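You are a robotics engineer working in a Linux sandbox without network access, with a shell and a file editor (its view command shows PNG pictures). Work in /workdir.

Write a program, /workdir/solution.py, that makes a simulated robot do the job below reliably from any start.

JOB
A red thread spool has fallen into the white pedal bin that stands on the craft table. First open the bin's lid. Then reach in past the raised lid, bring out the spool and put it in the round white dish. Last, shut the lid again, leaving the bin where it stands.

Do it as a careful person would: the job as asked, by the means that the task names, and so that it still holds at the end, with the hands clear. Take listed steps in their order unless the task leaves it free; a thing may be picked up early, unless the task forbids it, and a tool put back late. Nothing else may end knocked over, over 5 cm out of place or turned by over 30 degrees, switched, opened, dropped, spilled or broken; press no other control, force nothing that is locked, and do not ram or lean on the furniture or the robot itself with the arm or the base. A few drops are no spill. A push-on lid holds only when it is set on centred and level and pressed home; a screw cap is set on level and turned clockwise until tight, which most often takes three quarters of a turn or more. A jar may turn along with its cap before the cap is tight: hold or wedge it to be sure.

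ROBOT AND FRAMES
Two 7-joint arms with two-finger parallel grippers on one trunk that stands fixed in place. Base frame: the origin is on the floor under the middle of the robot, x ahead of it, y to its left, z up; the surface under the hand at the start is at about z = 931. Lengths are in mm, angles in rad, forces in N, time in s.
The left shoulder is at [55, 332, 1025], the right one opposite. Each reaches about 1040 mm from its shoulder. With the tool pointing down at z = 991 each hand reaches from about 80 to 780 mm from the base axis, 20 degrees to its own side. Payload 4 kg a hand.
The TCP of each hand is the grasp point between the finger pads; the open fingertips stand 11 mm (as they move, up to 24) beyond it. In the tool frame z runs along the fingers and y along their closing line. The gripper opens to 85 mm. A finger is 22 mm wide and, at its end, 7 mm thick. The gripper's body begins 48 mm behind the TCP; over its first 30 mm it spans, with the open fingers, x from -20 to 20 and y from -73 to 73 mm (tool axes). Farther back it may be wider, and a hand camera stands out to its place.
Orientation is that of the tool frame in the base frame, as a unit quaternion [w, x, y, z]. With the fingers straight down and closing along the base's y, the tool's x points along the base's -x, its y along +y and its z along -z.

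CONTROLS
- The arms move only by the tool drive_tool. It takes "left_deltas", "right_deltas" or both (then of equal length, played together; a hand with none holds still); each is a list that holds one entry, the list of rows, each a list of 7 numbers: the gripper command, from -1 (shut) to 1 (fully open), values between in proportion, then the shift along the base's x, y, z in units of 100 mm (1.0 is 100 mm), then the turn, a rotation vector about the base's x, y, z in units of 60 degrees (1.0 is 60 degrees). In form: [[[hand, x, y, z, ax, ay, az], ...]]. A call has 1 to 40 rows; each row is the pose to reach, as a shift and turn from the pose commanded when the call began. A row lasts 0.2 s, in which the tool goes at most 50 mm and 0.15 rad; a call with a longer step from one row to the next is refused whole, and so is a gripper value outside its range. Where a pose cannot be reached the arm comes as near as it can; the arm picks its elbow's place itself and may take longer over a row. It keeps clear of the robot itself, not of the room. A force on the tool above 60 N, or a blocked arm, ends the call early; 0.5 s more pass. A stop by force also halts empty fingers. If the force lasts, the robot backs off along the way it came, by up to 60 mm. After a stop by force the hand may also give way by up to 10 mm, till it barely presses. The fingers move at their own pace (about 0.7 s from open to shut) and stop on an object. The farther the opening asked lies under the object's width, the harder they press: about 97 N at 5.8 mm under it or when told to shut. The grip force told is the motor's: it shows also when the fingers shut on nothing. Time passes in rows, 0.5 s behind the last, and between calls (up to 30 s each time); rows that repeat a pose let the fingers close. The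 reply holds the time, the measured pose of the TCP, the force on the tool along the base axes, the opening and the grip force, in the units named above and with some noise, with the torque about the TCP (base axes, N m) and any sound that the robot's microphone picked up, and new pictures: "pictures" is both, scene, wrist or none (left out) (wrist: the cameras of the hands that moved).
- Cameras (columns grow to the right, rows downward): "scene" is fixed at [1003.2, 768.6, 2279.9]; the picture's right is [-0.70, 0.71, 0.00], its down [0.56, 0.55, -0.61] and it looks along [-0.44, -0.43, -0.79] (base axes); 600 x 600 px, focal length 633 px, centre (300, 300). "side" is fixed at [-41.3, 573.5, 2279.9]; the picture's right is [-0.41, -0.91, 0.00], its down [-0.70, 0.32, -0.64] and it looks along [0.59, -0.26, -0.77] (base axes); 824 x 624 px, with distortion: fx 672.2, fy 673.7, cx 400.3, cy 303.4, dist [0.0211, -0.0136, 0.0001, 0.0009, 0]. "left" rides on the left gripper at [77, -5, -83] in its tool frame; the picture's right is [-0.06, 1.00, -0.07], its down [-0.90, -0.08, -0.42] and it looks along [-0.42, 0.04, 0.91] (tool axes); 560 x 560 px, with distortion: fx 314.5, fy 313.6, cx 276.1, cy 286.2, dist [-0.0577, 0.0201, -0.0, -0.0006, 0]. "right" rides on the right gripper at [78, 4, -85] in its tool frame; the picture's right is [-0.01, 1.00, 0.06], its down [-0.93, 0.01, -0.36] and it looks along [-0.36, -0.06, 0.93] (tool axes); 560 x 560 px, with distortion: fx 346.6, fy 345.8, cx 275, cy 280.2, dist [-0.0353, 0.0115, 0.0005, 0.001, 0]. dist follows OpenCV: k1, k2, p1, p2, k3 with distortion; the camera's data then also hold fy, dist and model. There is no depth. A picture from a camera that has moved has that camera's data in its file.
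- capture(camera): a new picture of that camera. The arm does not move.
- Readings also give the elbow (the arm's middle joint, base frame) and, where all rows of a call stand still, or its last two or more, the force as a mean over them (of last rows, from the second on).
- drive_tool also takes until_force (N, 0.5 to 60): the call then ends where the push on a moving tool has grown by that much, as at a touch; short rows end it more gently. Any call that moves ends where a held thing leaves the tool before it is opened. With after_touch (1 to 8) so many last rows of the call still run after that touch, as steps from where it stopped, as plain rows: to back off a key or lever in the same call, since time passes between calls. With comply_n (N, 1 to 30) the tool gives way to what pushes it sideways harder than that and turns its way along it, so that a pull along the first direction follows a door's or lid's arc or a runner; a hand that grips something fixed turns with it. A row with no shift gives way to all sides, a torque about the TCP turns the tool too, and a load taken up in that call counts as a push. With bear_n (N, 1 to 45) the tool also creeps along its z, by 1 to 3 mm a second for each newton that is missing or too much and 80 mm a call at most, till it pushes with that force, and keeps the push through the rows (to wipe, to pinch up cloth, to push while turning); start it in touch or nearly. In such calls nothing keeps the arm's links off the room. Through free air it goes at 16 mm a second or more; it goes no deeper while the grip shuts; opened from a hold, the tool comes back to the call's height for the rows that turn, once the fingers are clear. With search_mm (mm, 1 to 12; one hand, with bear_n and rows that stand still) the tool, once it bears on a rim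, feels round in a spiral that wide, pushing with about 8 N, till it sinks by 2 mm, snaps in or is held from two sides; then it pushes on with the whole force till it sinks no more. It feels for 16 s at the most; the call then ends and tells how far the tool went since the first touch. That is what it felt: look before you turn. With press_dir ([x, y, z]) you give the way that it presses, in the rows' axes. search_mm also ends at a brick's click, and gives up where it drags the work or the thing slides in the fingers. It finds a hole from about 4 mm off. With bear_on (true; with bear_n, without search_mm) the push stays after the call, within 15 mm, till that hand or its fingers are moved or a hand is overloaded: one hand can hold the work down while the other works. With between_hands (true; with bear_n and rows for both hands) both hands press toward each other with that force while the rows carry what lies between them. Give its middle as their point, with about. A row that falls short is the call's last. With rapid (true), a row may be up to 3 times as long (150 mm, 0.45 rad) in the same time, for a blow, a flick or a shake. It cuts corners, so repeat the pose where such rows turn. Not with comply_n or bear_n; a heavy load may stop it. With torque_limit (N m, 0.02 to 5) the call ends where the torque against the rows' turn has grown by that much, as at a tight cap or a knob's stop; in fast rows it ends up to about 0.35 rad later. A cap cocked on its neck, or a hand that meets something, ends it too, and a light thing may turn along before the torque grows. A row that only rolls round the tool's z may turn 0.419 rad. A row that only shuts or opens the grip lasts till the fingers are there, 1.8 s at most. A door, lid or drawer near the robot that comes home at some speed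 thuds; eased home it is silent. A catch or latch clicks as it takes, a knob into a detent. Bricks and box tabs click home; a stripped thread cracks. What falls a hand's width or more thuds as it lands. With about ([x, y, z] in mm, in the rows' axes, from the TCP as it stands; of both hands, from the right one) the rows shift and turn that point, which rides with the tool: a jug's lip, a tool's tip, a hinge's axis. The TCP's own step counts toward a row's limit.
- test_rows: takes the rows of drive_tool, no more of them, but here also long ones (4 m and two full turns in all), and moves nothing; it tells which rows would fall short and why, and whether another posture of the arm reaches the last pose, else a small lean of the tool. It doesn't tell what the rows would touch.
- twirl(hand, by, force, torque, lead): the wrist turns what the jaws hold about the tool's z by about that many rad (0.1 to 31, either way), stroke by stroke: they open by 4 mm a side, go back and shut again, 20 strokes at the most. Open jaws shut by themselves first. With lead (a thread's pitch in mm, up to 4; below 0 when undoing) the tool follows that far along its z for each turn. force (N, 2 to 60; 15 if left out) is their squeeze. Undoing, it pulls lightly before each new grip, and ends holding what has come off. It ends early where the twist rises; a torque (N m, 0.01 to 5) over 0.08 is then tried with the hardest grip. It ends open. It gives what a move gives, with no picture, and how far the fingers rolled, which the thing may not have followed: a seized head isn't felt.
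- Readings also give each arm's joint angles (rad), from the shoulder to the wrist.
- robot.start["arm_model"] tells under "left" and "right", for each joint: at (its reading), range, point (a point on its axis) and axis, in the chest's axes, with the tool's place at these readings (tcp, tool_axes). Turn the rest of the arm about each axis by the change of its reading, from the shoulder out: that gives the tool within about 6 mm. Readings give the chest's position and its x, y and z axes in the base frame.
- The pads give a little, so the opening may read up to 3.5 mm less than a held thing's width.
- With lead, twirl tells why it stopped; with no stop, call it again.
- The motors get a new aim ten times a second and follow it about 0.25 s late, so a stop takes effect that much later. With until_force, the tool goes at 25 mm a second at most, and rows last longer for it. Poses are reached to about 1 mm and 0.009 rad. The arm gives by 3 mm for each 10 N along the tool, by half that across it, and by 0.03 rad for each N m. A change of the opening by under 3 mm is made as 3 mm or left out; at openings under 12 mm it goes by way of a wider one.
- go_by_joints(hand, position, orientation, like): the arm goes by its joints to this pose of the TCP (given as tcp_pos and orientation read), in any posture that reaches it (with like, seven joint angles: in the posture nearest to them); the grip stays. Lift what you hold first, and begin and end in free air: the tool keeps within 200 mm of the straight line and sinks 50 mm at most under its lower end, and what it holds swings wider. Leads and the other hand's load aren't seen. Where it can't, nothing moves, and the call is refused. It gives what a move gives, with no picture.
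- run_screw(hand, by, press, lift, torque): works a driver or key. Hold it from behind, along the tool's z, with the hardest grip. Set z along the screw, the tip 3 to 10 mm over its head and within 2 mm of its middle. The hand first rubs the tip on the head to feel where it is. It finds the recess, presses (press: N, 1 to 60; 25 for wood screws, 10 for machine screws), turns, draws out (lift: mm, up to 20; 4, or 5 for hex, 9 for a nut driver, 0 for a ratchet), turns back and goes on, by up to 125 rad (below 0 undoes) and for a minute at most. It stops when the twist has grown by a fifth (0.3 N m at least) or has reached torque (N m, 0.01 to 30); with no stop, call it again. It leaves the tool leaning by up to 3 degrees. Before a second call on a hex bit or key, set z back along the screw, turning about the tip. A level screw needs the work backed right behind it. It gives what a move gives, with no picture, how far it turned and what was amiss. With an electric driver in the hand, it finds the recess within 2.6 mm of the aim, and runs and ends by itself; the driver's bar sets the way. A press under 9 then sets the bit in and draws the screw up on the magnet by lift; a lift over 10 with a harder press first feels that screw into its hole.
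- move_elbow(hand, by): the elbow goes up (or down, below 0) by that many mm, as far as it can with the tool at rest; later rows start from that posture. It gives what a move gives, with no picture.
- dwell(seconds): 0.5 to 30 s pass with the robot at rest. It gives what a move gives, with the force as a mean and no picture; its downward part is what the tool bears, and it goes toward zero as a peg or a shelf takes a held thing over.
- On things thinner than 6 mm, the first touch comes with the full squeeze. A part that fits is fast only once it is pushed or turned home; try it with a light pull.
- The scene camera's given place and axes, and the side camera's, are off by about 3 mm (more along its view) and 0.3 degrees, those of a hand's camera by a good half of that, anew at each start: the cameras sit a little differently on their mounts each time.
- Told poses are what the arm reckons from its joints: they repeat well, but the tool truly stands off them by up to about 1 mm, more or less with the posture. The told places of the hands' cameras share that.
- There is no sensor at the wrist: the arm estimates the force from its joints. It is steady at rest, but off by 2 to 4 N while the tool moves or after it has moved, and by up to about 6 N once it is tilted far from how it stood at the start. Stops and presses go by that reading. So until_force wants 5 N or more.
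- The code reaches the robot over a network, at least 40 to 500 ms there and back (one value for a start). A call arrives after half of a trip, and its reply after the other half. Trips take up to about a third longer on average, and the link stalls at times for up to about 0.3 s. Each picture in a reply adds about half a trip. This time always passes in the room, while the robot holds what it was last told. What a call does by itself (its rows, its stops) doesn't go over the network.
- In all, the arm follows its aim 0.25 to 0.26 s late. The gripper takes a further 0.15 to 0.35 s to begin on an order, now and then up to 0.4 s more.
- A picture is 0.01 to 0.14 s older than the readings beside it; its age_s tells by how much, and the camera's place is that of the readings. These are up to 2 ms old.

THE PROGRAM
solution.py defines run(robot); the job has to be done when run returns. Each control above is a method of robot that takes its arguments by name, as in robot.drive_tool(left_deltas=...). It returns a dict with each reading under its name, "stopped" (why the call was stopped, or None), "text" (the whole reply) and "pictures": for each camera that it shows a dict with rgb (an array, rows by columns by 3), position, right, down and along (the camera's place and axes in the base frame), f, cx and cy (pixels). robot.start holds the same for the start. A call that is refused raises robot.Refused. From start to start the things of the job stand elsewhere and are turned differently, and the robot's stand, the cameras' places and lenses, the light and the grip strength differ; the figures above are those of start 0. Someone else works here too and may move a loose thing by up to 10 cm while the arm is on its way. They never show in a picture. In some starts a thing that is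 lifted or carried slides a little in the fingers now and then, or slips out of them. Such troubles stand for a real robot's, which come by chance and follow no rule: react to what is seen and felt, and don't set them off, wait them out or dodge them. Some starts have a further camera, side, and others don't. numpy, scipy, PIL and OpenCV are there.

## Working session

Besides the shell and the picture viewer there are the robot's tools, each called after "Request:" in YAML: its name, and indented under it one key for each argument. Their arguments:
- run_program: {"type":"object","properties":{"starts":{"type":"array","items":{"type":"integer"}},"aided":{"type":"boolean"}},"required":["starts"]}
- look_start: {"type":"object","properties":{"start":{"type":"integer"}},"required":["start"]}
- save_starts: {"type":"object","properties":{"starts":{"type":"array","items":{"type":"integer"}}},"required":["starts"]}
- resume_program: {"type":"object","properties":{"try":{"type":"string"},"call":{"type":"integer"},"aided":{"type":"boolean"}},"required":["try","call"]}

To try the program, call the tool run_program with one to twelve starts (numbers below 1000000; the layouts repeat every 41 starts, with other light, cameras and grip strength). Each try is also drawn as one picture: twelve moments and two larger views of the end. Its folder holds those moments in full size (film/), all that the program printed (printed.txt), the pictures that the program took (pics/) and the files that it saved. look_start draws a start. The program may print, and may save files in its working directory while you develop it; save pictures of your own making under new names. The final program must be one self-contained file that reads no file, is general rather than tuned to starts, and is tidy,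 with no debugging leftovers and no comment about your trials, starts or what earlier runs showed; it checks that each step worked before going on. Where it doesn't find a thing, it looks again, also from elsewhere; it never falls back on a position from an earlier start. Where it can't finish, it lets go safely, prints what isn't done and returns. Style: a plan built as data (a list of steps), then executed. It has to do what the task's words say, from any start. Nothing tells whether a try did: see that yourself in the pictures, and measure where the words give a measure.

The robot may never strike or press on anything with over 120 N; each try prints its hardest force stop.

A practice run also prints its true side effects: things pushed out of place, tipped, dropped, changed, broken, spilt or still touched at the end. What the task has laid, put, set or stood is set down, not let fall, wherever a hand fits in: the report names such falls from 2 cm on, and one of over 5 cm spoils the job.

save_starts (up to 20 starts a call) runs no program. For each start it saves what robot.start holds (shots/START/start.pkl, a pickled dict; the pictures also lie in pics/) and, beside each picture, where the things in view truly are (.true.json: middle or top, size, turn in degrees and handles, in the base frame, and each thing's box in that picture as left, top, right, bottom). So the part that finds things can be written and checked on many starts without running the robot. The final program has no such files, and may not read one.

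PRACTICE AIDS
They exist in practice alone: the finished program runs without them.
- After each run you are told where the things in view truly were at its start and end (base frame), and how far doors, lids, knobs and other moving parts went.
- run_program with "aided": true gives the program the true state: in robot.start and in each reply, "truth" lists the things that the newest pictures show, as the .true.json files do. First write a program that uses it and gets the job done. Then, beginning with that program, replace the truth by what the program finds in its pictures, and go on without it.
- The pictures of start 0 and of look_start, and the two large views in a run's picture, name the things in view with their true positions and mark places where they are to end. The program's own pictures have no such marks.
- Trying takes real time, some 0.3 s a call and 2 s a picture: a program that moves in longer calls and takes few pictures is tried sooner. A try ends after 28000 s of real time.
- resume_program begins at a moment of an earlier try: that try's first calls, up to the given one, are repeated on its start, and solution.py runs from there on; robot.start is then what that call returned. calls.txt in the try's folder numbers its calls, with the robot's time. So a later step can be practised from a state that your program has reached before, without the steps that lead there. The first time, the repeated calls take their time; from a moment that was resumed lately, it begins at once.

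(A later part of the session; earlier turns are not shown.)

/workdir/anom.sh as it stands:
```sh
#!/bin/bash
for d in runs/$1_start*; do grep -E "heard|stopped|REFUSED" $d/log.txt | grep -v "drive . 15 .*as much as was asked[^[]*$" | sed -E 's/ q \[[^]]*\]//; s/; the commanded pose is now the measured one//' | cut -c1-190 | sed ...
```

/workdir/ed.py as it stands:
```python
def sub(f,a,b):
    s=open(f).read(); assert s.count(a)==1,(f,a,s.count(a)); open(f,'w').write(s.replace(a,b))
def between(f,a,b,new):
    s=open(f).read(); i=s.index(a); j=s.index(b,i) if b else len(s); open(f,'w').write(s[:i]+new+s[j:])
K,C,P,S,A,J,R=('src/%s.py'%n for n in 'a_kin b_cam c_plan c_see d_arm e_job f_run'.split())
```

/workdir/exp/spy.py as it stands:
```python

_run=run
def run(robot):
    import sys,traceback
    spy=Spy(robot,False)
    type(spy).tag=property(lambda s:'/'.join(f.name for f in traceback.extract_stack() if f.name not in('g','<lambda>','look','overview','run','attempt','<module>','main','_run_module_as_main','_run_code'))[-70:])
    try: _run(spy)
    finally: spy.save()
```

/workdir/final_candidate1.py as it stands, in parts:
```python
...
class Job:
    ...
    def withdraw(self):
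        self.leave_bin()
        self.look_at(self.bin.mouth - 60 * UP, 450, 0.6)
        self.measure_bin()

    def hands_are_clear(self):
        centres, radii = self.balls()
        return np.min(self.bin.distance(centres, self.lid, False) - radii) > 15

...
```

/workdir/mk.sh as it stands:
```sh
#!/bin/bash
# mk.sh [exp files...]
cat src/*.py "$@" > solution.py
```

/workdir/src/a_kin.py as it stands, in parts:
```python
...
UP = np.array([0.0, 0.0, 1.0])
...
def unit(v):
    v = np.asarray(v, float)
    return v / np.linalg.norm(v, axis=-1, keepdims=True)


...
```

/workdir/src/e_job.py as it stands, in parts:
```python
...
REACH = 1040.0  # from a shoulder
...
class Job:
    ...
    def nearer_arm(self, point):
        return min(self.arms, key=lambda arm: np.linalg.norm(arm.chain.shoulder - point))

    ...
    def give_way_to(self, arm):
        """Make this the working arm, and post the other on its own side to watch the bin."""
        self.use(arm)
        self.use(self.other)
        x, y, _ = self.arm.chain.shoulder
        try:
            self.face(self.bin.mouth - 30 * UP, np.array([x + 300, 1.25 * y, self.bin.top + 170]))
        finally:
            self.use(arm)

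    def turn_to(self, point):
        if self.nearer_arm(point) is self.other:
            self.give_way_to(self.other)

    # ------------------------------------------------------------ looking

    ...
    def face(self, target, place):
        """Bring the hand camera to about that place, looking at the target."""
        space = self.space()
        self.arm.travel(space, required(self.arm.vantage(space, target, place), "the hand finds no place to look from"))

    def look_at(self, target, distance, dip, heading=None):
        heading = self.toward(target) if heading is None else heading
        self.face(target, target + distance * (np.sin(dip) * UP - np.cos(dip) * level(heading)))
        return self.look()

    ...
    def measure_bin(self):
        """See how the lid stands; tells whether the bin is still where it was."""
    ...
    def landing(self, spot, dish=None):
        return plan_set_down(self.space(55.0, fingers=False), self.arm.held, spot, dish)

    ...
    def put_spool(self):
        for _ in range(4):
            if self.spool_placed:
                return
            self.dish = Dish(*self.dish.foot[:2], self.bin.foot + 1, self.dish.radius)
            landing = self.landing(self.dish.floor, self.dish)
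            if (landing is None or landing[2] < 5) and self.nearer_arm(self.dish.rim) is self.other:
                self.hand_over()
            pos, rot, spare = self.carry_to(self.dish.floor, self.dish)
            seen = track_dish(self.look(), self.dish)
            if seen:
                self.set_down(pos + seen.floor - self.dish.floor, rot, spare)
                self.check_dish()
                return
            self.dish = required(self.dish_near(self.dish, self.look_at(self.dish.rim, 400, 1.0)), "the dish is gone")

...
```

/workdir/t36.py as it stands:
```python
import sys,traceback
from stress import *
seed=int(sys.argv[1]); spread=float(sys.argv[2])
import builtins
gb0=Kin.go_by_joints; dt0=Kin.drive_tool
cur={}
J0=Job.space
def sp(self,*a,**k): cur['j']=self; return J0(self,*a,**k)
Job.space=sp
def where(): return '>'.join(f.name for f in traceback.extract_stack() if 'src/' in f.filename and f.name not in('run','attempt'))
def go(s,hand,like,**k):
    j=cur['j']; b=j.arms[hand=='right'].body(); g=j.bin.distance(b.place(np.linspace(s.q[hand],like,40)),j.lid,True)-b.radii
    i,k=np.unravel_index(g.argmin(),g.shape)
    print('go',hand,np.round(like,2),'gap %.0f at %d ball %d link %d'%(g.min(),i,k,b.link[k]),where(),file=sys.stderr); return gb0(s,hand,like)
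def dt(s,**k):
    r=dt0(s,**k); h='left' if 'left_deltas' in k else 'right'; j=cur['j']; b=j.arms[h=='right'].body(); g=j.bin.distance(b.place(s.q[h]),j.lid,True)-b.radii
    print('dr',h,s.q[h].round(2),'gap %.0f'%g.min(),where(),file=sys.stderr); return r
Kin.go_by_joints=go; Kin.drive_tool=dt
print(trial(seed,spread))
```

View /workdir/runs/042_start226/film.png

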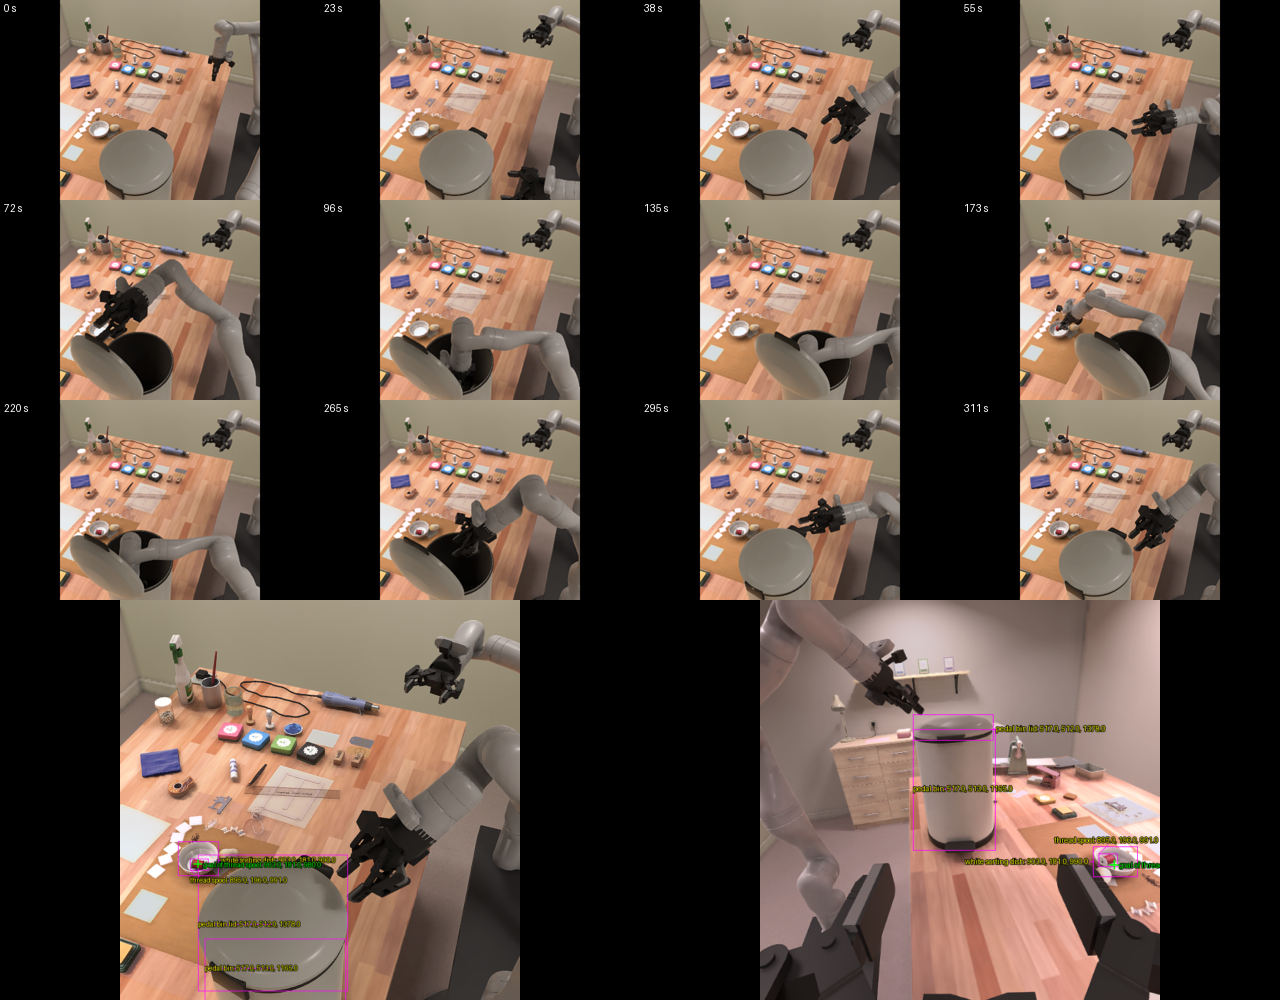

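```bash
cd /workdir && python3 - <<'E'
from ed import *
sub(J,'''        x, y, _ = self.arm.chain.shoulder
        try:
            self.face(self.bin.mouth - 30 * UP, np.array([x + 300, 1.25 * y, self.bin.top + 170]))
''','''        x, y, _ = self.arm.chain.shoulder
        post = np.array([x + 300, 1.25 * y, self.bin.top + 170]) - self.bin.mouth
        try:
            self.face(self.bin.mouth - 30 * UP, self.bin.mouth + max(np.linalg.norm(post), 430) * unit(post))
''')
sub(J,'''            if (landing is None or landing[2] < 5) and self.nearer_arm(self.dish.rim) is self.other:
''','''            if landing is None or (landing[2] < 5 and self.nearer_arm(self.dish.rim) is self.other):
''')
E
python3 t36.py 159 1 2>&1 | cut -c1-200 | grep -E "put_spool|lay_|Bin obj"
```

```text
dr right [-0.67 -0.06 -0.    1.79 -1.45  1.64  1.75] gap 357 put_spool>hand_over>open_to>drive
go left [ 0.09  0.06 -0.    0.86 -0.48  1.7   0.54] gap 27 at 27 ball 50 link 6 put_spool>hand_over>travel>hop>swing_joints
go left [-0.13 -0.05 -0.    1.75 -1.19  1.58  1.64] gap 26 at 25 ball 20 link 4 put_spool>hand_over>travel>hop>swing_joints
go left [-0.26  0.01 -0.    2.28 -1.63  1.5   2.29] gap 29 at 39 ball 37 link 6 put_spool>hand_over>travel>hop>swing_joints
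go right [ 0.04  0.55  0.    1.55 -1.44  1.85  2.11] gap 126 at 39 ball 46 link 6 put_spool>hand_over>travel>hop>swing_joints
dr right [ 0.14  0.51 -0.03  1.6  -1.49  1.73  2.12] gap 91 put_spool>hand_over>drive
dr right [ 0.14  0.51 -0.03  1.6  -1.49  1.73  2.12] gap 91 put_spool>hand_over>grip>open_to>drive
dr left [-0.26  0.01 -0.    2.28 -1.63  1.5   2.29] gap 29 put_spool>hand_over>let_go>open_to>drive
dr right [ 0.04  0.55  0.    1.56 -1.44  1.85  2.11] gap 118 put_spool>hand_over>draw_back>move>drive
go left [-0.53 -0.13 -0.    2.06 -1.47  1.69  1.72] gap 25 at 11 ball 37 link 6 put_spool>hand_over>give_way_to>face>travel>hop>swing_joints
go left [-1.25 -0.31  0.    1.48 -1.21  1.87  0.3 ] gap 33 at 18 ball 32 link 6 put_spool>hand_over>give_way_to>face>travel>hop>swing_joints
dr left [-1.25 -0.31  0.    1.48 -1.21  1.87  0.3 ] gap 50 put_spool>hand_over>open_to>drive
go right [ 0.3   0.63  0.    1.74 -1.54  1.61  2.37] gap 69 at 39 ball 45 link 6 put_spool>hand_over>travel>hop>swing_joints
go left [-0.74  0.32  0.    2.4  -1.21  1.73  2.75] gap 33 at 29 ball 41 link 6 put_spool>hand_over>travel>hop>swing_joints
dr left [-0.58  0.3  -0.09  2.45 -1.43  1.6   2.74] gap 39 put_spool>hand_over>drive
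dr left [-0.58  0.3  -0.09  2.45 -1.43  1.6   2.74] gap 39 put_spool>hand_over>grip>open_to>drive
dr right [ 0.3   0.63  0.    1.74 -1.54  1.61  2.37] gap 69 put_spool>hand_over>let_go>open_to>drive
dr left [-0.74  0.32  0.    2.4  -1.21  1.73  2.75] gap 66 put_spool>hand_over>draw_back>move>drive
go right [-0.69 -0.    0.    1.73 -1.4   1.83  1.77] gap 63 at 0 ball 45 link 6 put_spool>hand_over>give_way_to>face>travel>hop>swing_joints
dr right [-0.69 -0.    0.    1.73 -1.4   1.83  1.77] gap 357 put_spool>hand_over>open_to>drive
go left [-0.13  0.03  0.    2.32 -1.68  1.41  2.37] gap 26 at 25 ball 37 link 6 put_spool>hand_over>travel>hop>swing_joints
go left [-0.05 -0.    0.    2.3  -1.77  1.35  2.31] gap 44 at 0 ball 37 link 6 put_spool>hand_over>travel>hop>swing_joints
go right [-0.05  0.53  0.    1.54 -1.37  1.92  2.1 ] gap 168 at 39 ball 48 link 6 put_spool>hand_over>travel>hop>swing_joints
dr right [ 0.05  0.49 -0.03  1.61 -1.42  1.8   2.12] gap 129 put_spool>hand_over>drive
dr right [ 0.05  0.49 -0.03  1.61 -1.42  1.8   2.12] gap 129 put_spool>hand_over>grip>open_to>drive
dr left [-0.05 -0.   -0.    2.3  -1.77  1.35  2.31] gap 50 put_spool>hand_over>let_go>open_to>drive
dr right [-0.05  0.53  0.    1.54 -1.37  1.92  2.1 ] gap 157 put_spool>hand_over>draw_back>move>drive
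go left [-0.38 -0.15 -0.    2.05 -1.6   1.58  1.76] gap 26 at 25 ball 37 link 6 put_spool>hand_over>give_way_to>face>travel>hop>swing_joints
go left [-1.25 -0.31  0.    1.48 -1.21  1.87  0.3 ] gap 36 at 21 ball 32 link 6 put_spool>hand_over>give_way_to>face>travel>hop>swing_joints
dr left [-1.25 -0.31  0.    1.48 -1.21  1.87  0.3 ] gap 50 put_spool>hand_over>open_to>drive
go right [ 0.3   0.63  0.    1.74 -1.54  1.61  2.37] gap 69 at 39 ball 45 link 6 put_spool>hand_over>travel>hop>swing_joints
go left [-0.74  0.32  0.    2.4  -1.21  1.73  2.75] gap 33 at 29 ball 41 link 6 put_spool>hand_over>travel>hop>swing_joints
dr left [-0.58  0.3  -0.09  2.45 -1.43  1.6   2.74] gap 39 put_spool>hand_over>drive
dr left [-0.58  0.3  -0.09  2.45 -1.43  1.6   2.74] gap 39 put_spool>hand_over>grip>open_to>drive
dr right [ 0.3   0.63  0.    1.74 -1.54  1.61  2.37] gap 69 put_spool>hand_over>let_go>open_to>drive
dr left [-0.74  0.32  0.    2.4  -1.21  1.73  2.75] gap 66 put_spool>hand_over>draw_back>move>drive
go right [-0.69 -0.    0.    1.73 -1.4   1.83  1.77] gap 63 at 0 ball 45 link 6 put_spool>hand_over>give_way_to>face>travel>hop>swing_joints
go left [-0.46  0.23  0.    1.5  -0.18  1.52  1.18] gap 46 at 33 ball 32 link 6 lay_spool_aside>carry_to>travel>hop>swing_joints
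go left [-0.17  0.17  0.    0.72  0.55  1.21  0.16] gap 21 at 34 ball 35 link 6 lay_spool_aside>carry_to>travel>hop>swing_joints
go left [ 0.07  0.22  0.    0.46  0.75  1.06 -0.2 ] gap 21 at 30 ball 44 link 6 lay_spool_aside>carry_to>travel>hop>swing_joints
go left [ 0.16  0.26  0.    0.38  0.78  1.03 -0.33] gap 26 at 28 ball 29 link 6 lay_spool_aside>carry_to>travel>hop>swing_joints
go left [ 0.24  0.33  0.    0.36  0.78  1.02 -0.42] gap 21 at 17 ball 30 link 6 lay_spool_aside>carry_to>travel>hop>swing_joints
go left [ 0.54  0.82  0.    0.48  0.71  1.23 -1.06] gap 22 at 33 ball 37 link 6 lay_spool_aside>carry_to>travel>hop>swing_joints
go left [ 0.57  0.99  0.    0.54  0.72  1.33 -1.24] gap 27 at 19 ball 7 link 3 lay_spool_aside>carry_to>travel>hop>swing_joints
dr left [ 0.55  1.02  0.01  0.63  0.73  1.21 -1.31] gap 18 lay_spool_aside>set_down>drive
dr left [ 0.55  1.03  0.02  0.68  0.74  1.17 -1.35] gap 18 lay_spool_aside>set_down>drive
dr left [ 0.55  1.03  0.02  0.68  0.74  1.17 -1.35] gap 18 lay_spool_aside>set_down>let_go>open_to>drive
dr left [ 0.57  0.99 -0.    0.5   0.71  1.36 -1.22] gap 29 lay_spool_aside>set_down>move>drive
(<off.Bin object at 0x7f39cb260050>, array([0., 0., 0.]), ['The spool is out of reach: drawing the bin 134 mm nearer, to be put back.', 'put the spool in the dish: the place for the spool is out of re
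```

```bash
cd /workdir && python3 - <<'E'
from ed import *
sub(J,'''            if landing is None or (landing[2] < 5 and self.nearer_arm(self.dish.rim) is self.other):
''','''            stretch, other_stretch = (np.linalg.norm(self.dish.rim - arm.chain.shoulder) for arm in (self.arm, self.other))
            if (landing is None or landing[2] < 5) and other_stretch < max(stretch, REACH - 60):
''')
E
python3 t36.py 159 1 2>&1 | cut -c1-200 | grep -cE "hand_over>let_go"; (python3 stress.py 0 41 0.25 > /tmp/s1.txt 2>&1 & python3 stress.py 183 41 1 > /tmp/s2.txt 2>&1 & wait); cat /tmp/s1.txt /tmp/s2.txt; ./mk.sh exp/common.py exp/spy.py
```

```text
0
total 41 bad 0
183 19 [ 674.6  338.4  117.9  959.4 1290.9   -2.2]  FAIL ['put the spool in the dish: the place for the spool is out of reach']
186 22 [ 703.3 -181.1  128.7  924.6 1307.4    3.1] off FAIL ['bring out the spool: the spool lies too deep for the arm']
198 34 [ 574.1   62.5  123.1  764.9 1052.3   -2.1] off ok ['leave the bin shut and in its place: the arm finds no free way']
221 16 [ 375.9  623.8  135.3  958.1 1332.7   -2.1] off FAIL ['open the lid: the hand finds no place to look from']
total 40 bad 3
```

Request:
run_program:
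  starts: [216,217,218,220,221,222,223,225,227,228,229,230]

```text
start 216: the program ran to its end; ended at 189 s after 72 calls; force stops 0; side effects: none; picture: runs/043_start216/film.png
truly, at the start (base frame, mm): pedal bin lid middle [589.0, 357.0, 1319.0], turned to -0.0 degrees (shut 0.0, open 94.0); white sorting dish middle [837.0, 182.0, 960.0], turned 173.0 degrees; pedal bin middle [590.0, 359.0, 1120.0], turned -19.0 degrees; pedal middle [539.0, 212.0, 980.0], turned to -0.0 degrees (shut 0.0, open 6.0); hello stamp middle [589.0, -555.0, 952.0], turned -100.0 degrees; thanks stamp middle [651.0, -553.0, 952.0], turned -93.0 degrees; brown powdered gift tag middle [597.0, -616.0, 940.0], turned -95.0 degrees; foam-taped card layer middle [762.0, -353.0, 942.0], turned -100.0 degrees; clear piercing ruler middle [762.0, -362.0, 944.0], turned -171.0 degrees; grey powdered gift tag middle [596.0, -669.0, 940.0], turned -99.0 degrees
truly, at the end (base frame, mm): pedal bin lid middle [589.0, 357.0, 1319.0], turned to -0.0 degrees (shut 0.0, open 94.0); thread spool middle [857.0, 181.0, 969.0], turned -38.0 degrees; white sorting dish middle [838.0, 182.0, 960.0], turned 173.0 degrees
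truly, parts that move: pedal bin lid turns from 0 (shut) to 94 (open) degrees: -0 at the start, -0 to 91.4 on the way, -0 at the end; pedal turns from 0 (shut) to 6 (open) degrees: -0 at the start, -0 to -0 on the way, -0 at the end
The job is done.

start 217: the program ran to its end; ended at 196 s after 76 calls; force stops 0; side effects: none; picture: runs/043_start217/film.png
truly, at the start (base frame, mm): pedal bin lid middle [625.0, 297.0, 1147.0], turned to -0.0 degrees (shut 0.0, open 94.0); white sorting dish middle [907.0, 34.0, 827.0], turned 155.0 degrees; pedal bin middle [626.0, 298.0, 970.0], turned -18.0 degrees; pedal middle [585.0, 170.0, 847.0], turned to -0.0 degrees (shut 0.0, open 6.0)
truly, at the end (base frame, mm): pedal bin lid middle [625.0, 297.0, 1147.0], turned to -0.0 degrees (shut 0.0, open 94.0); thread spool middle [908.0, 35.0, 828.0], turned 90.0 degrees; white sorting dish middle [907.0, 34.0, 827.0], turned 155.0 degrees
truly, parts that move: pedal bin lid turns from 0 (shut) to 94 (open) degrees: -0 at the start, -0 to 91.2 on the way, -0 at the end; pedal turns from 0 (shut) to 6 (open) degrees: -0 at the start, -0 to -0 on the way, -0 at the end; embossing folder lid turns from 0 (shut) to 180 (open) degrees: -0 at the start, -0 to -0 on the way, -0 at the end
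The job is done.

start 218: the program ran to its end; ended at 263 s after 102 calls; force stops 0; side effects: none; picture: runs/043_start218/film.png
truly, at the start (base frame, mm): pedal bin lid middle [437.0, 692.0, 1378.0], turned to -0.0 degrees (shut 0.0, open 94.0); white sorting dish middle [752.0, 497.0, 1017.0], turned 123.0 degrees; pedal middle [334.0, 577.0, 1038.0], turned to -0.0 degrees (shut 0.0, open 6.0); pedal bin middle [438.0, 693.0, 1178.0], turned -42.0 degrees; hello stamp middle [637.0, -224.0, 1010.0], turned -88.0 degrees; brown powdered gift tag middle [658.0, -283.0, 997.0], turned -83.0 degrees; grey powdered gift tag middle [669.0, -336.0, 997.0], turned -87.0 degrees; thanks stamp middle [699.0, -207.0, 1010.0], turned -81.0 degrees
truly, at the end (base frame, mm): pedal bin lid middle [441.0, 696.0, 1378.0], turned to -0.0 degrees (shut 0.0, open 94.0); thread spool middle [766.0, 499.0, 1025.0], turned -122.0 degrees; white sorting dish middle [752.0, 497.0, 1017.0], turned 123.0 degrees; pedal middle [336.0, 582.0, 1038.0], turned to -0.0 degrees (shut 0.0, open 6.0); pedal bin middle [442.0, 697.0, 1178.0], turned -43.0 degrees
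truly, parts that move: pedal bin lid turns from 0 (shut) to 94 (open) degrees: -0 at the start, -0 to 94 on the way, -0 at the end; pedal turns from 0 (shut) to 6 (open) degrees: -0 at the start, -0 to -0 on the way, -0 at the end
The spool is out of reach: drawing the bin 76 mm nearer, to be put back.
The job is done.

start 220: the program ran to its end; ended at 177 s after 68 calls; force stops 0; side effects: none; picture: runs/043_start220/film.png
truly, at the start (base frame, mm): pedal bin lid middle [559.0, 374.0, 1156.0], turned to -0.0 degrees (shut 0.0, open 94.0); white sorting dish middle [886.0, 253.0, 828.0], turned 39.0 degrees; pedal bin middle [559.0, 375.0, 975.0], turned -34.0 degrees; pedal middle [471.0, 246.0, 848.0], turned to 0.0 degrees (shut 0.0, open 6.0)
truly, at the end (base frame, mm): pedal bin lid middle [559.0, 374.0, 1156.0], turned to -0.0 degrees (shut 0.0, open 94.0); thread spool middle [874.0, 244.0, 828.0], turned -56.0 degrees; white sorting dish middle [886.0, 252.0, 828.0], turned 39.0 degrees; pedal bin middle [559.0, 375.0, 975.0], turned -34.0 degrees
truly, parts that move: pedal bin lid turns from 0 (shut) to 94 (open) degrees: -0 at the start, -0 to 94 on the way, -0 at the end; pedal turns from 0 (shut) to 6 (open) degrees: 0 at the start, 0 to 0.5 on the way, 0 at the end
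The job is done.

start 221: the program ran to its end; ended at 227 s after 89 calls; force stops 0; side effects: none; picture: runs/043_start221/film.png
truly, at the start (base frame, mm): pedal bin lid middle [380.0, 656.0, 1332.0], turned to -0.0 degrees (shut 0.0, open 94.0); white sorting dish middle [832.0, 361.0, 956.0], turned -80.0 degrees; pedal bin middle [380.0, 657.0, 1125.0], turned -23.0 degrees; pedal middle [317.0, 510.0, 980.0], turned to -0.0 degrees (shut 0.0, open 6.0); hello stamp middle [557.0, -241.0, 951.0], turned -88.0 degrees; brown powdered gift tag middle [578.0, -300.0, 938.0], turned -83.0 degrees; grey powdered gift tag middle [587.0, -353.0, 938.0], turned -87.0 degrees; thanks stamp middle [619.0, -225.0, 951.0], turned -81.0 degrees; watercolour card middle [721.0, -314.0, 938.0], turned -85.0 degrees; heat tool switch middle [695.0, -530.0, 984.0], turned to -12.0 degrees (shut -12.0, open 12.0); black ink pad lid middle [717.0, -205.0, 953.0], turned -96.0 degrees; black ink pad middle [717.0, -205.0, 947.0], turned -96.0 degrees; embossing heat tool middle [715.0, -528.0, 962.0], turned -175.0 degrees
truly, at the end (base frame, mm): pedal bin lid middle [381.0, 657.0, 1332.0], turned to -0.0 degrees (shut 0.0, open 94.0); thread spool middle [834.0, 361.0, 957.0], turned -177.0 degrees; white sorting dish middle [832.0, 361.0, 956.0], turned -80.0 degrees; pedal bin middle [382.0, 658.0, 1125.0], turned -24.0 degrees; pedal middle [317.0, 511.0, 980.0], turned to -0.0 degrees (shut 0.0, open 6.0)
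truly, parts that move: pedal bin lid turns from 0 (shut) to 94 (open) degrees: -0 at the start, -0 to 94 on the way, -0 at the end; pedal turns from 0 (shut) to 6 (open) degrees: -0 at the start, -0 to -0 on the way, -0 at the end; heat tool switch turns from -12 (shut) to 12 (open) degrees: -12 at the start, -12 to -12 on the way, -12 at the end
put the spool in the dish: stopped (left hand): the held thing left the tool; the commanded pose is now the measured one
The job is done.

start 222: the program ran to its end; ended at 175 s after 72 calls; force stops 0; side effects: none; picture: runs/043_start222/film.png
truly, at the start (base frame, mm): pedal bin lid middle [603.0, 409.0, 1260.0], turned to -0.0 degrees (shut 0.0, open 94.0); white sorting dish middle [899.0, 223.0, 893.0], turned 63.0 degrees; pedal middle [532.0, 287.0, 918.0], turned to -0.0 degrees (shut 0.0, open 6.0); pedal bin middle [604.0, 409.0, 1059.0], turned -30.0 degrees; hello stamp middle [714.0, -423.0, 888.0], turned -91.0 degrees
truly, at the end (base frame, mm): pedal bin lid middle [603.0, 409.0, 1260.0], turned to -0.0 degrees (shut 0.0, open 94.0); thread spool middle [909.0, 224.0, 901.0], turned -88.0 degrees; white sorting dish middle [899.0, 223.0, 893.0], turned 63.0 degrees
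truly, parts that move: pedal bin lid turns from 0 (shut) to 94 (open) degrees: -0 at the start, -0 to 94 on the way, -0 at the end; pedal turns from 0 (shut) to 6 (open) degrees: -0 at the start, -0 to -0 on the way, -0 at the end
The job is done.

start 223: the program ran to its end; ended at 193 s after 73 calls; force stops 0; side effects: none; picture: runs/043_start223/film.png
truly, at the start (base frame, mm): pedal bin lid middle [711.0, -112.0, 1222.0], turned to -0.0 degrees (shut 0.0, open 94.0); white sorting dish middle [844.0, -397.0, 873.0], turned -133.0 degrees; pedal middle [586.0, -191.0, 895.0], turned to 0.0 degrees (shut 0.0, open 6.0); pedal bin middle [712.0, -112.0, 1029.0], turned -58.0 degrees
truly, at the end (base frame, mm): pedal bin lid middle [712.0, -113.0, 1222.0], turned to -0.0 degrees (shut 0.0, open 94.0); thread spool middle [846.0, -399.0, 880.0], turned -141.0 degrees; white sorting dish middle [845.0, -397.0, 873.0], turned -133.0 degrees
truly, parts that move: pedal bin lid turns from 0 (shut) to 94 (open) degrees: -0 at the start, -0 to 94 on the way, -0 at the end; pedal turns from 0 (shut) to 6 (open) degrees: 0 at the start, 0 to 0.4 on the way, 0 at the end
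The job is done.

start 225: the program ran to its end; ended at 210 s after 78 calls; force stops 0; side effects: none; picture: runs/043_start225/film.png
truly, at the start (base frame, mm): pedal bin lid middle [560.0, 486.0, 1324.0], turned to -0.0 degrees (shut 0.0, open 94.0); white sorting dish middle [813.0, 266.0, 948.0], turned 46.0 degrees; hello stamp middle [584.0, -427.0, 943.0], turned -98.0 degrees; brown powdered gift tag middle [595.0, -488.0, 930.0], turned -93.0 degrees; thanks stamp middle [647.0, -422.0, 943.0], turned -91.0 degrees; grey powdered gift tag middle [596.0, -542.0, 930.0], turned -97.0 degrees; black ink pad lid middle [746.0, -418.0, 946.0], turned -106.0 degrees; pedal middle [445.0, 369.0, 972.0], turned to 0.0 degrees (shut 0.0, open 6.0); black ink pad middle [746.0, -418.0, 939.0], turned -106.0 degrees; pedal bin middle [560.0, 487.0, 1117.0], turned -44.0 degrees; clear piercing ruler middle [751.0, -227.0, 934.0], turned -169.0 degrees; foam-taped card layer middle [750.0, -216.0, 932.0], turned -98.0 degrees
truly, at the end (base frame, mm): pedal bin lid middle [560.0, 486.0, 1324.0], turned to -0.0 degrees (shut 0.0, open 94.0); thread spool middle [825.0, 266.0, 956.0], turned -92.0 degrees; white sorting dish middle [813.0, 266.0, 948.0], turned 46.0 degrees
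truly, parts that move: pedal bin lid turns from 0 (shut) to 94 (open) degrees: -0 at the start, -0 to 94 on the way, -0 at the end; pedal turns from 0 (shut) to 6 (open) degrees: 0 at the start, 0 to 0.3 on the way, 0 at the end
The job is done.

start 227: the program ran to its end; ended at 297 s after 119 calls; force stops 0; side effects: none; picture: runs/043_start227/film.png
truly, at the start (base frame, mm): pedal bin lid middle [698.0, -200.0, 1302.0], turned to -0.0 degrees (shut 0.0, open 94.0); white sorting dish middle [704.0, -761.0, 925.0], turned -105.0 degrees; pedal middle [548.0, -183.0, 949.0], turned to 0.0 degrees (shut 0.0, open 6.0); pedal bin middle [699.0, -200.0, 1094.0], turned -96.0 degrees
truly, at the end (base frame, mm): pedal bin lid middle [701.0, -204.0, 1302.0], turned to -0.0 degrees (shut 0.0, open 94.0); thread spool middle [687.0, -749.0, 925.0], turned 145.0 degrees; white sorting dish middle [703.0, -761.0, 925.0], turned -105.0 degrees
truly, parts that move: pedal bin lid turns from 0 (shut) to 94 (open) degrees: -0 at the start, -0 to 94 on the way, -0 at the end; pedal turns from 0 (shut) to 6 (open) degrees: 0 at the start, 0 to 0.3 on the way, 0 at the end; tweezers arm turns from 3 (shut) to 0 (open) degrees: 2.6 at the start, 2.6 to 2.6 on the way, 2.6 at the end
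The spool is out of reach: drawing the bin 110 mm nearer, to be put back.
put the spool in the dish: stopped (right hand): the held thing left the tool; the commanded pose is now the measured one
The job is done.

start 228: the program ran to its end; ended at 193 s after 74 calls; force stops 0; side effects: none; picture: runs/043_start228/film.png
truly, at the start (base frame, mm): pedal bin lid middle [564.0, 371.0, 1197.0], turned to -0.0 degrees (shut 0.0, open 94.0); white sorting dish middle [893.0, 165.0, 871.0], turned -177.0 degrees; pedal middle [443.0, 263.0, 889.0], turned to -0.0 degrees (shut 0.0, open 6.0); pedal bin middle [565.0, 372.0, 1016.0], turned -48.0 degrees; hello stamp middle [620.0, -546.0, 865.0], turned -96.0 degrees
truly, at the end (base frame, mm): pedal bin lid middle [565.0, 371.0, 1197.0], turned to -0.0 degrees (shut 0.0, open 94.0); thread spool middle [879.0, 162.0, 872.0], turned -65.0 degrees; white sorting dish middle [894.0, 165.0, 871.0], turned -177.0 degrees; pedal bin middle [566.0, 371.0, 1016.0], turned -49.0 degrees
truly, parts that move: pedal bin lid turns from 0 (shut) to 94 (open) degrees: -0 at the start, -0 to 94 on the way, -0 at the end; pedal turns from 0 (shut) to 6 (open) degrees: -0 at the start, -0 to -0 on the way, 0 at the end
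The job is done.

start 229: the program ran to its end; ended at 296 s after 118 calls; force stops 0; side effects: none; picture: runs/043_start229/film.png
truly, at the start (base frame, mm): pedal bin lid middle [525.0, 640.0, 1363.0], turned to -0.0 degrees (shut 0.0, open 94.0); white sorting dish middle [917.0, 242.0, 991.0], turned 158.0 degrees; hello stamp middle [552.0, -296.0, 985.0], turned -97.0 degrees; brown powdered gift tag middle [564.0, -358.0, 972.0], turned -92.0 degrees; grey powdered gift tag middle [565.0, -412.0, 972.0], turned -96.0 degrees; thanks stamp middle [616.0, -290.0, 985.0], turned -90.0 degrees; pedal middle [427.0, 508.0, 1014.0], turned to -0.0 degrees (shut 0.0, open 6.0); pedal bin middle [526.0, 641.0, 1157.0], turned -37.0 degrees; watercolour card middle [704.0, -395.0, 972.0], turned -94.0 degrees; black ink pad lid middle [717.0, -285.0, 989.0], turned -105.0 degrees; black ink pad middle [717.0, -285.0, 982.0], turned -105.0 degrees; heat tool switch middle [644.0, -605.0, 1019.0], turned to -12.0 degrees (shut -12.0, open 12.0); embossing heat tool middle [665.0, -605.0, 996.0], turned 176.0 degrees
truly, at the end (base frame, mm): pedal bin lid middle [525.0, 636.0, 1363.0], turned to -0.0 degrees (shut 0.0, open 94.0); thread spool middle [908.0, 227.0, 991.0], turned 88.0 degrees; white sorting dish middle [917.0, 242.0, 991.0], turned 158.0 degrees; pedal middle [424.0, 505.0, 1014.0], turned to -0.0 degrees (shut 0.0, open 6.0)
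truly, parts that move: pedal bin lid turns from 0 (shut) to 94 (open) degrees: -0 at the start, -0 to 94 on the way, -0 at the end; pedal turns from 0 (shut) to 6 (open) degrees: -0 at the start, -0 to -0 on the way, -0 at the end; heat tool switch turns from -12 (shut) to 12 (open) degrees: -12 at the start, -12 to -12 on the way, -12 at the end
The spool is out of reach: drawing the bin 99 mm nearer, to be put back.
The job is done.

start 230: the program ran to its end; ended at 175 s after 70 calls; force stops 0; side effects: none; picture: runs/043_start230/film.png
truly, at the start (base frame, mm): pedal bin lid middle [679.0, 313.0, 1090.0], turned to -0.0 degrees (shut 0.0, open 94.0); white sorting dish middle [934.0, 82.0, 788.0], turned -143.0 degrees; pedal middle [586.0, 195.0, 805.0], turned to 0.0 degrees (shut 0.0, open 6.0); pedal bin middle [679.0, 313.0, 922.0], turned -38.0 degrees
truly, at the end (base frame, mm): pedal bin lid middle [679.0, 313.0, 1090.0], turned to -0.0 degrees (shut 0.0, open 94.0); thread spool middle [919.0, 83.0, 788.0], turned -93.0 degrees; white sorting dish middle [933.0, 82.0, 788.0], turned -143.0 degrees
truly, parts that move: pedal bin lid turns from 0 (shut) to 94 (open) degrees: -0 at the start, -0 to 94 on the way, -0 at the end; pedal turns from 0 (shut) to 6 (open) degrees: 0 at the start, 0 to 0.6 on the way, 0 at the end
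The job is done.
```

```bash
cd /workdir; ./anom.sh 043; grep -B6 -A22 "held thing left" runs/043_start221/log.txt | cut -c1-170; python3 t36.py 221 1 2>&1 | cut -c1-200 | tail -12;  python3 t36.py 183 1 2>&1 | cut -c1-200 | grep -E "put_spool|lay_|Bin obj"
```

```text
218 go_by_joints REFUSED it found no way there; nothing moved [-1.48  0.45 -0.    0.96 -1.7   1.28 -1.99]
221 44 go_by l  t 126.6 [ 728.  500. 1232.] F [-4.0, -5.9, 9.9] w 16.5 stopped (left hand): the held thing left the tool ['heard: thud']
223 go_by_joints REFUSED it found no way there; nothing moved [0.76 0.67 0.01 1.06 1.91 1.29 0.97]
227 53 go_by r  t 149.2 [ 699. -542. 1243.] F [-7.7, -3.3, 13.8] w 16.1 stopped (right hand): the held thing left the tool ['heard: thud']
227 go_by_joints REFUSED it found no way there; nothing moved [-0.4   0.58  0.01  0.8  -2.    1.48 -1.24]
229 66 drive l 30 t 179.0 [ 542.  651. 1120.] F [-7.9, -5.5, 0.6] w 83.9 stopped in row 22 (left hand): the arm was blocked (forearm on something outside) 
229 go_by_joints REFUSED it found no way there; nothing moved [-1.37  0.51 -0.    0.66 -1.68  1.36 -2.09]
38 drive l 9 t 102.5 [ 381.  660. 1007.] F [-0.5, 0.8, 1.2] w 48.3 q [-0.78  0.44  0.04  1.42 -0.02  1.35  0.02]  
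39 drive l 1 t 103.9 [ 381.  660. 1007.] F [-0.5, 1.1, 1.8] w 27.3 q [-0.78  0.44  0.04  1.42 -0.02  1.35  0.02]  
40 drive l 8 t 106.1 [ 381.  659. 1051.] F [-0.2, 0.5, -0.3] w 27.3 q [-0.77  0.41  0.04  1.32 -0.02  1.48  0.02]  
41 drive l 10 t 112.6 [ 380.  656. 1165.] F [-1.1, 0.5, 1.1] w 27.3 q [-0.76  0.33  0.06  1.08 -0.02  1.7   0.02]  
42 drive l 21 t 123.1 [ 386.  664. 1402.] F [-0.6, 0.3, -1.7] w 26.7 q [-0.74  0.08  0.08  0.8  -0.01  1.6   0.01]  
43 go_by l  t 124.7 [ 556.  631. 1368.] F [0.6, -0.4, -0.2] w 26.7 q [-0.52  0.31  0.06  0.65 -0.03  1.5   0.  ]  
44 go_by l  t 126.6 [ 728.  500. 1232.] F [-4.0, -5.9, 9.9] w 16.5 q [-0.26  0.62 -0.    0.52  0.    1.45 -0.  ] stopped (left hand): the held thing left the tool; the co
45 capture scene measure_bin
46 capture right measure_bin
47 capture left measure_bin
48 go_by l  t 131.4 [ 561.  454. 1301.] F [0.8, -0.7, -0.4] w 16.5 q [-0.25  0.18 -0.01  0.96  0.01  1.48 -0.02]  
49 capture left fetch_spool/fetch_from_table/search/look_at
50 go_by l  t 135.8 [ 585.  402. 1096.] F [-0.3, -0.1, 0.9] w 16.5 q [-0.32  0.08 -0.03  1.9  -0.56  0.49  0.78]  
51 capture left fetch_spool/fetch_from_table/pick_up/look_at
52 drive l 1 t 137.8 [ 585.  402. 1096.] F [0.6, 0.1, 0.1] w 62.1 q [-0.32  0.09 -0.03  1.9  -0.56  0.49  0.78]  
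53 go_by l  t 142.5 [ 696.  386. 1074.] F [-0.7, -0.2, 0.9] w 62.1 q [-0.1   0.89  0.04  0.39 -0.07  1.83  0.86]  
54 drive l 10 t 148.2 [ 742.  391. 1015.] F [-0.1, 0.5, 0.5] w 62.1 q [-0.11  1.16 -0.83  0.02  0.77  1.92  0.84]  
55 capture left fetch_spool/fetch_from_table/pick_up/grasp
56 drive l 2 t 150.3 [ 745.  393. 1006.] F [-0.5, 0.5, 1.4] w 62.1 q [-0.12  1.17 -0.83  0.04  0.77  1.91  0.84]  
57 drive l 9 t 152.7 [746. 393. 974.] F [0.0, 1.1, 0.7] w 62.1 q [-0.22  1.12 -0.85  0.34  0.73  1.74  0.72]  
58 drive l 1 t 154.9 [746. 392. 973.] F [-0.1, 1.5, 1.0] w 42.3 q [-0.23  1.12 -0.85  0.35  0.73  1.73  0.72]  
59 drive l 8 t 157.9 [ 744.  392. 1011.] F [0.2, 1.3, 0.6] w 42.3 q [-0.11  1.16 -0.81  0.02  0.75  1.92  0.84]  
60 go_by l  t 162.3 [ 697.  387. 1074.] F [-0.2, 0.6, 1.0] w 42.3 q [-0.11  0.89 -0.01  0.38 -0.03  1.83  0.85]  
61 go_by l  t 165.7 [ 816.  360. 1047.] F [-0.2, -0.1, 0.0] w 42.3 q [-0.04  0.95  0.02  0.4  -0.02  1.44  0.  ]  
62 capture left put_spool
63 drive l 13 t 169.2 [824. 360. 988.] F [0.7, 0.8, 0.5] w 42.3 q [-0.04  0.96  0.02  0.58 -0.02  1.26  0.01]  
64 drive l 15 t 171.9 [823. 361. 978.] F [-0.4, 0.0, 1.8] w 42.3 q [-0.04  0.95  0.02  0.62 -0.02  1.22  0.01] stopped in row 10 (left hand): the force on the tool change
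65 drive l 1 t 173.2 [823. 361. 978.] F [-0.3, -0.1, 1.3] w 56.7 q [-0.04  0.95  0.02  0.62 -0.02  1.22  0.01]  
66 drive l 11 t 176.0 [ 815.  360. 1056.] F [0.6, -0.1, 0.5] w 56.7 q [-0.04  0.99  0.02  0.28 -0.02  1.53  0.  ]  
go right [ 0.04  0.14  0.17  1.34 -1.15  1.91  1.28] gap 534 at 35 ball 48 link 6 find_bin>survey>give_way_to>face>travel>hop>swing_joints
go right [-0.34  0.3   0.    1.29 -1.49  1.92  1.1 ] gap 546 at 0 ball 41 link 6 find_bin>survey>give_way_to>face>travel>hop>swing_joints
go left [-2.32 -0.34  0.    1.75 -1.09  1.91  2.55] gap 15 at 0 ball 30 link 6 find_bin>survey><lambda>>look_at>face>travel>hop>swing_joints
go left [-1.79 -0.26  0.    1.2  -0.79  1.87  1.89] gap 31 at 12 ball 41 link 6 find_bin>survey><lambda>>look_at>face>travel>hop>swing_joints
go left [-1.21 -0.22  0.    1.17 -0.71  1.49  1.28] gap 26 at 25 ball 46 link 6 find_dish>look_at>face>travel>hop>swing_joints
go left [-0.49 -0.04  0.    1.29 -0.39  1.01  0.54] gap 28 at 26 ball 30 link 6 find_dish>look_at>face>travel>hop>swing_joints
go left [ 0.02  0.19  0.    1.52  0.04  0.72 -0.03] gap 38 at 1 ball 30 link 6 find_dish>look_at>face>travel>hop>swing_joints
(<off.Bin object at 0x7f0906f60050>, array([56.37, 41.5 ,  0.  ]), ['open the lid: the hand finds no place to look from', 'open the lid: the hand finds no place to look from', 'open the lid: the hand 
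dr right [-0.59  0.07 -0.    1.82 -1.53  1.85  1.89] gap 483 put_spool>hand_over>open_to>drive
go left [ 0.07  0.41 -0.    0.46 -0.32  1.76  0.34] gap 26 at 28 ball 50 link 6 put_spool>hand_over>travel>hop>swing_joints
go left [ 0.32  0.78 -0.    0.89 -1.25  1.65  1.56] gap 26 at 34 ball 20 link 4 put_spool>hand_over>travel>hop>swing_joints
go left [ 0.31  0.92  0.    1.04 -1.55  1.61  1.97] gap 38 at 39 ball 15 link 3 put_spool>hand_over>travel>hop>swing_joints
go right [-0.55  0.59  0.    1.97 -1.47  1.79  2.56] gap 439 at 39 ball 39 link 6 put_spool>hand_over>travel>hop>swing_joints
dr right [-0.44  0.57 -0.05  1.99 -1.58  1.68  2.55] gap 385 put_spool>hand_over>drive
dr right [-0.44  0.57 -0.05  1.99 -1.58  1.68  2.55] gap 385 put_spool>hand_over>grip>open_to>drive
dr left [ 0.31  0.92  0.    1.04 -1.55  1.61  1.97] gap 38 put_spool>hand_over>let_go>open_to>drive
dr right [-0.55  0.59 -0.    1.97 -1.47  1.79  2.56] gap 413 put_spool>hand_over>draw_back>move>drive
go left [ 0.27  0.64  0.    1.02 -1.54  1.64  1.9 ] gap 20 at 35 ball 20 link 4 put_spool>hand_over>give_way_to>face>travel>hop>swing_joints
go left [ 0.22  0.58  0.    1.03 -1.54  1.64  1.89] gap 20 at 14 ball 20 link 4 put_spool>hand_over>give_way_to>face>travel>hop>swing_joints
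go left [-1.49 -0.33  0.    1.73 -1.35  1.83  1.44] gap 23 at 1 ball 20 link 4 put_spool>hand_over>give_way_to>face>travel>hop>swing_joints
go right [ 0.07  0.64 -0.    1.14 -0.79  1.2   1.17] gap 226 at 39 ball 50 link 6 lay_spool_aside>carry_to>travel>hop>swing_joints
go right [ 0.38  0.8  -0.    0.79 -0.32  0.9   0.45] gap 164 at 39 ball 37 link 6 lay_spool_aside>carry_to>travel>hop>swing_joints
go right [ 0.57  0.95  0.    0.62 -0.    0.73  0.  ] gap 54 at 39 ball 37 link 6 lay_spool_aside>carry_to>travel>hop>swing_joints
dr right [ 0.57  1.03  0.    0.62 -0.    0.66  0.  ] gap 51 lay_spool_aside>set_down>drive
dr right [ 0.57  1.04  0.    0.67 -0.    0.6   0.  ] gap 51 lay_spool_aside>set_down>drive
dr right [ 0.57  1.04  0.    0.67 -0.    0.6   0.  ] gap 51 lay_spool_aside>set_down>let_go>open_to>drive
dr right [ 0.57  0.95  0.    0.59 -0.    0.77  0.  ] gap 53 lay_spool_aside>set_down>move>drive
(<off.Bin object at 0x7faa00360050>, array([-0.,  0.,  0.]), ['put the spool in the dish: the place for the spool is out of reach', 'put the spool in the dish: the place for the spool is out of reach'
```

```bash
cd /workdir && python3 - <<'E'
from ed import *
sub(J,'''        post = np.array([x + 300, 1.25 * y, self.bin.top + 170]) - self.bin.mouth
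        try:
            self.face(self.bin.mouth - 30 * UP, self.bin.mouth + max(np.linalg.norm(post), 430) * unit(post))
''','''        try:
            self.face(self.bin.mouth - 30 * UP, np.array([x + 300, 1.25 * y, self.bin.top + 170]))
''')
sub(J,'''        self.give_way_to(self.other)
        self.measure_bin()
''','''        try:
            self.look_at(self.bin.mouth - 60 * UP, 450, 0.6)
        except Failed:
            self.give_way_to(self.other)
        self.measure_bin()
''')
E
for s in 221 198; do python3 t36.py $s 1 2>&1 | cut -c1-300 | tail -3; done; grep -B6 -A8 "forearm on" runs/043_start229/log.txt | cut -c1-170
```

```text
go left [-1.01  0.21  0.7   0.64 -0.66  1.63  1.78] gap 26 at 22 ball 45 link 6 withdraw>look_at>face>travel>hop>swing_joints
go left [-1.9  -0.27  0.    1.1  -0.87  1.91  2.31] gap 73 at 39 ball 48 link 6 withdraw>look_at>face>travel>hop>swing_joints
(<off.Bin object at 0x7fd3193b4050>, array([56.37, 41.5 ,  0.  ]), ['The job is done.'])
dr left [ 1.17  0.66 -0.09  2.12  2.04  1.47 -1.19] gap 10 shut_lid>swing_lid>move>drive
dr left [ 1.27  0.64 -0.13  2.19  1.92  1.55 -1.21] gap 18 shut_lid>swing_lid>draw_back>move>drive
(<off.Bin object at 0x7f0287fa0050>, array([-5.61, 69.77,  0.  ]), ['leave the bin shut and in its place: the arm finds no free way', 'The job is done.'])
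60 go_by l  t 155.3 [ 436.  574. 1434.] F [0.4, -0.2, 1.0] w 48.2 q [-0.5   0.11  0.12  0.62 -0.04  1.74  0.02]  
61 drive l 21 t 166.1 [ 448.  580. 1198.] F [2.4, -0.3, 0.8] w 48.2 q [-0.56  0.41  0.03  0.85 -0.01  1.91  0.01]  
62 capture left restore_bin/look_inside
63 drive l 19 t 171.2 [ 488.  609. 1111.] F [2.1, -1.2, 1.4] w 48.2 q [-0.76  0.32 -0.24  1.3   0.07  1.31  1.44]  
64 go_by l  t 172.7 [ 486.  608. 1113.] F [0.3, -0.5, -0.4] w 48.2 q [-0.61  0.3  -0.02  1.3  -0.02  1.31  1.5 ]  
65 drive l 1 t 174.1 [ 487.  609. 1112.] F [1.5, -0.2, 0.5] w 85.3 q [-0.61  0.31 -0.02  1.3  -0.02  1.31  1.51]  
66 drive l 30 t 179.0 [ 542.  651. 1120.] F [-7.9, -5.5, 0.6] w 83.9 q [-0.62  0.45 -0.01  1.08 -0.03  1.35  1.52] stopped in row 22 (left hand): the arm was blocked (for
67 drive l 5 t 180.6 [ 531.  644. 1110.] F [0.6, -2.4, -1.1] w 85.3 q [-0.61  0.47 -0.01  1.06 -0.03  1.41  1.52]  
68 drive l 1 t 182.0 [ 531.  644. 1110.] F [0.5, -2.4, -1.2] w 48.2 q [-0.61  0.47 -0.01  1.06 -0.03  1.42  1.52]  
69 drive l 1 t 182.8 [ 531.  644. 1110.] F [0.6, -2.3, -1.2] w 48.2 q [-0.61  0.47 -0.01  1.06 -0.03  1.42  1.52]  
70 drive l 19 t 188.1 [ 490.  615. 1197.] F [-1.2, 1.0, -1.4] w 48.2 q [-0.48  0.48  0.27  0.75 -0.17  1.84  0.09]  
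71 go_by l  t 189.6 [ 488.  612. 1198.] F [0.3, 2.0, -1.6] w 48.2 q [-0.57  0.47  0.04  0.76 -0.02  1.83  0.01]  
72 capture left restore_bin/look_inside
73 drive l 26 t 195.9 [ 552.  617. 1115.] F [0.4, -0.1, -1.0] w 48.2 q [-0.41  0.45  0.34  1.11 -0.32  1.38 -1.89]  
74 go_by l  t 197.5 [ 552.  617. 1116.] F [1.2, -1.4, -1.5] w 48.2 q [-0.59  0.44  0.04  1.11 -0.17  1.35 -1.99]  
```

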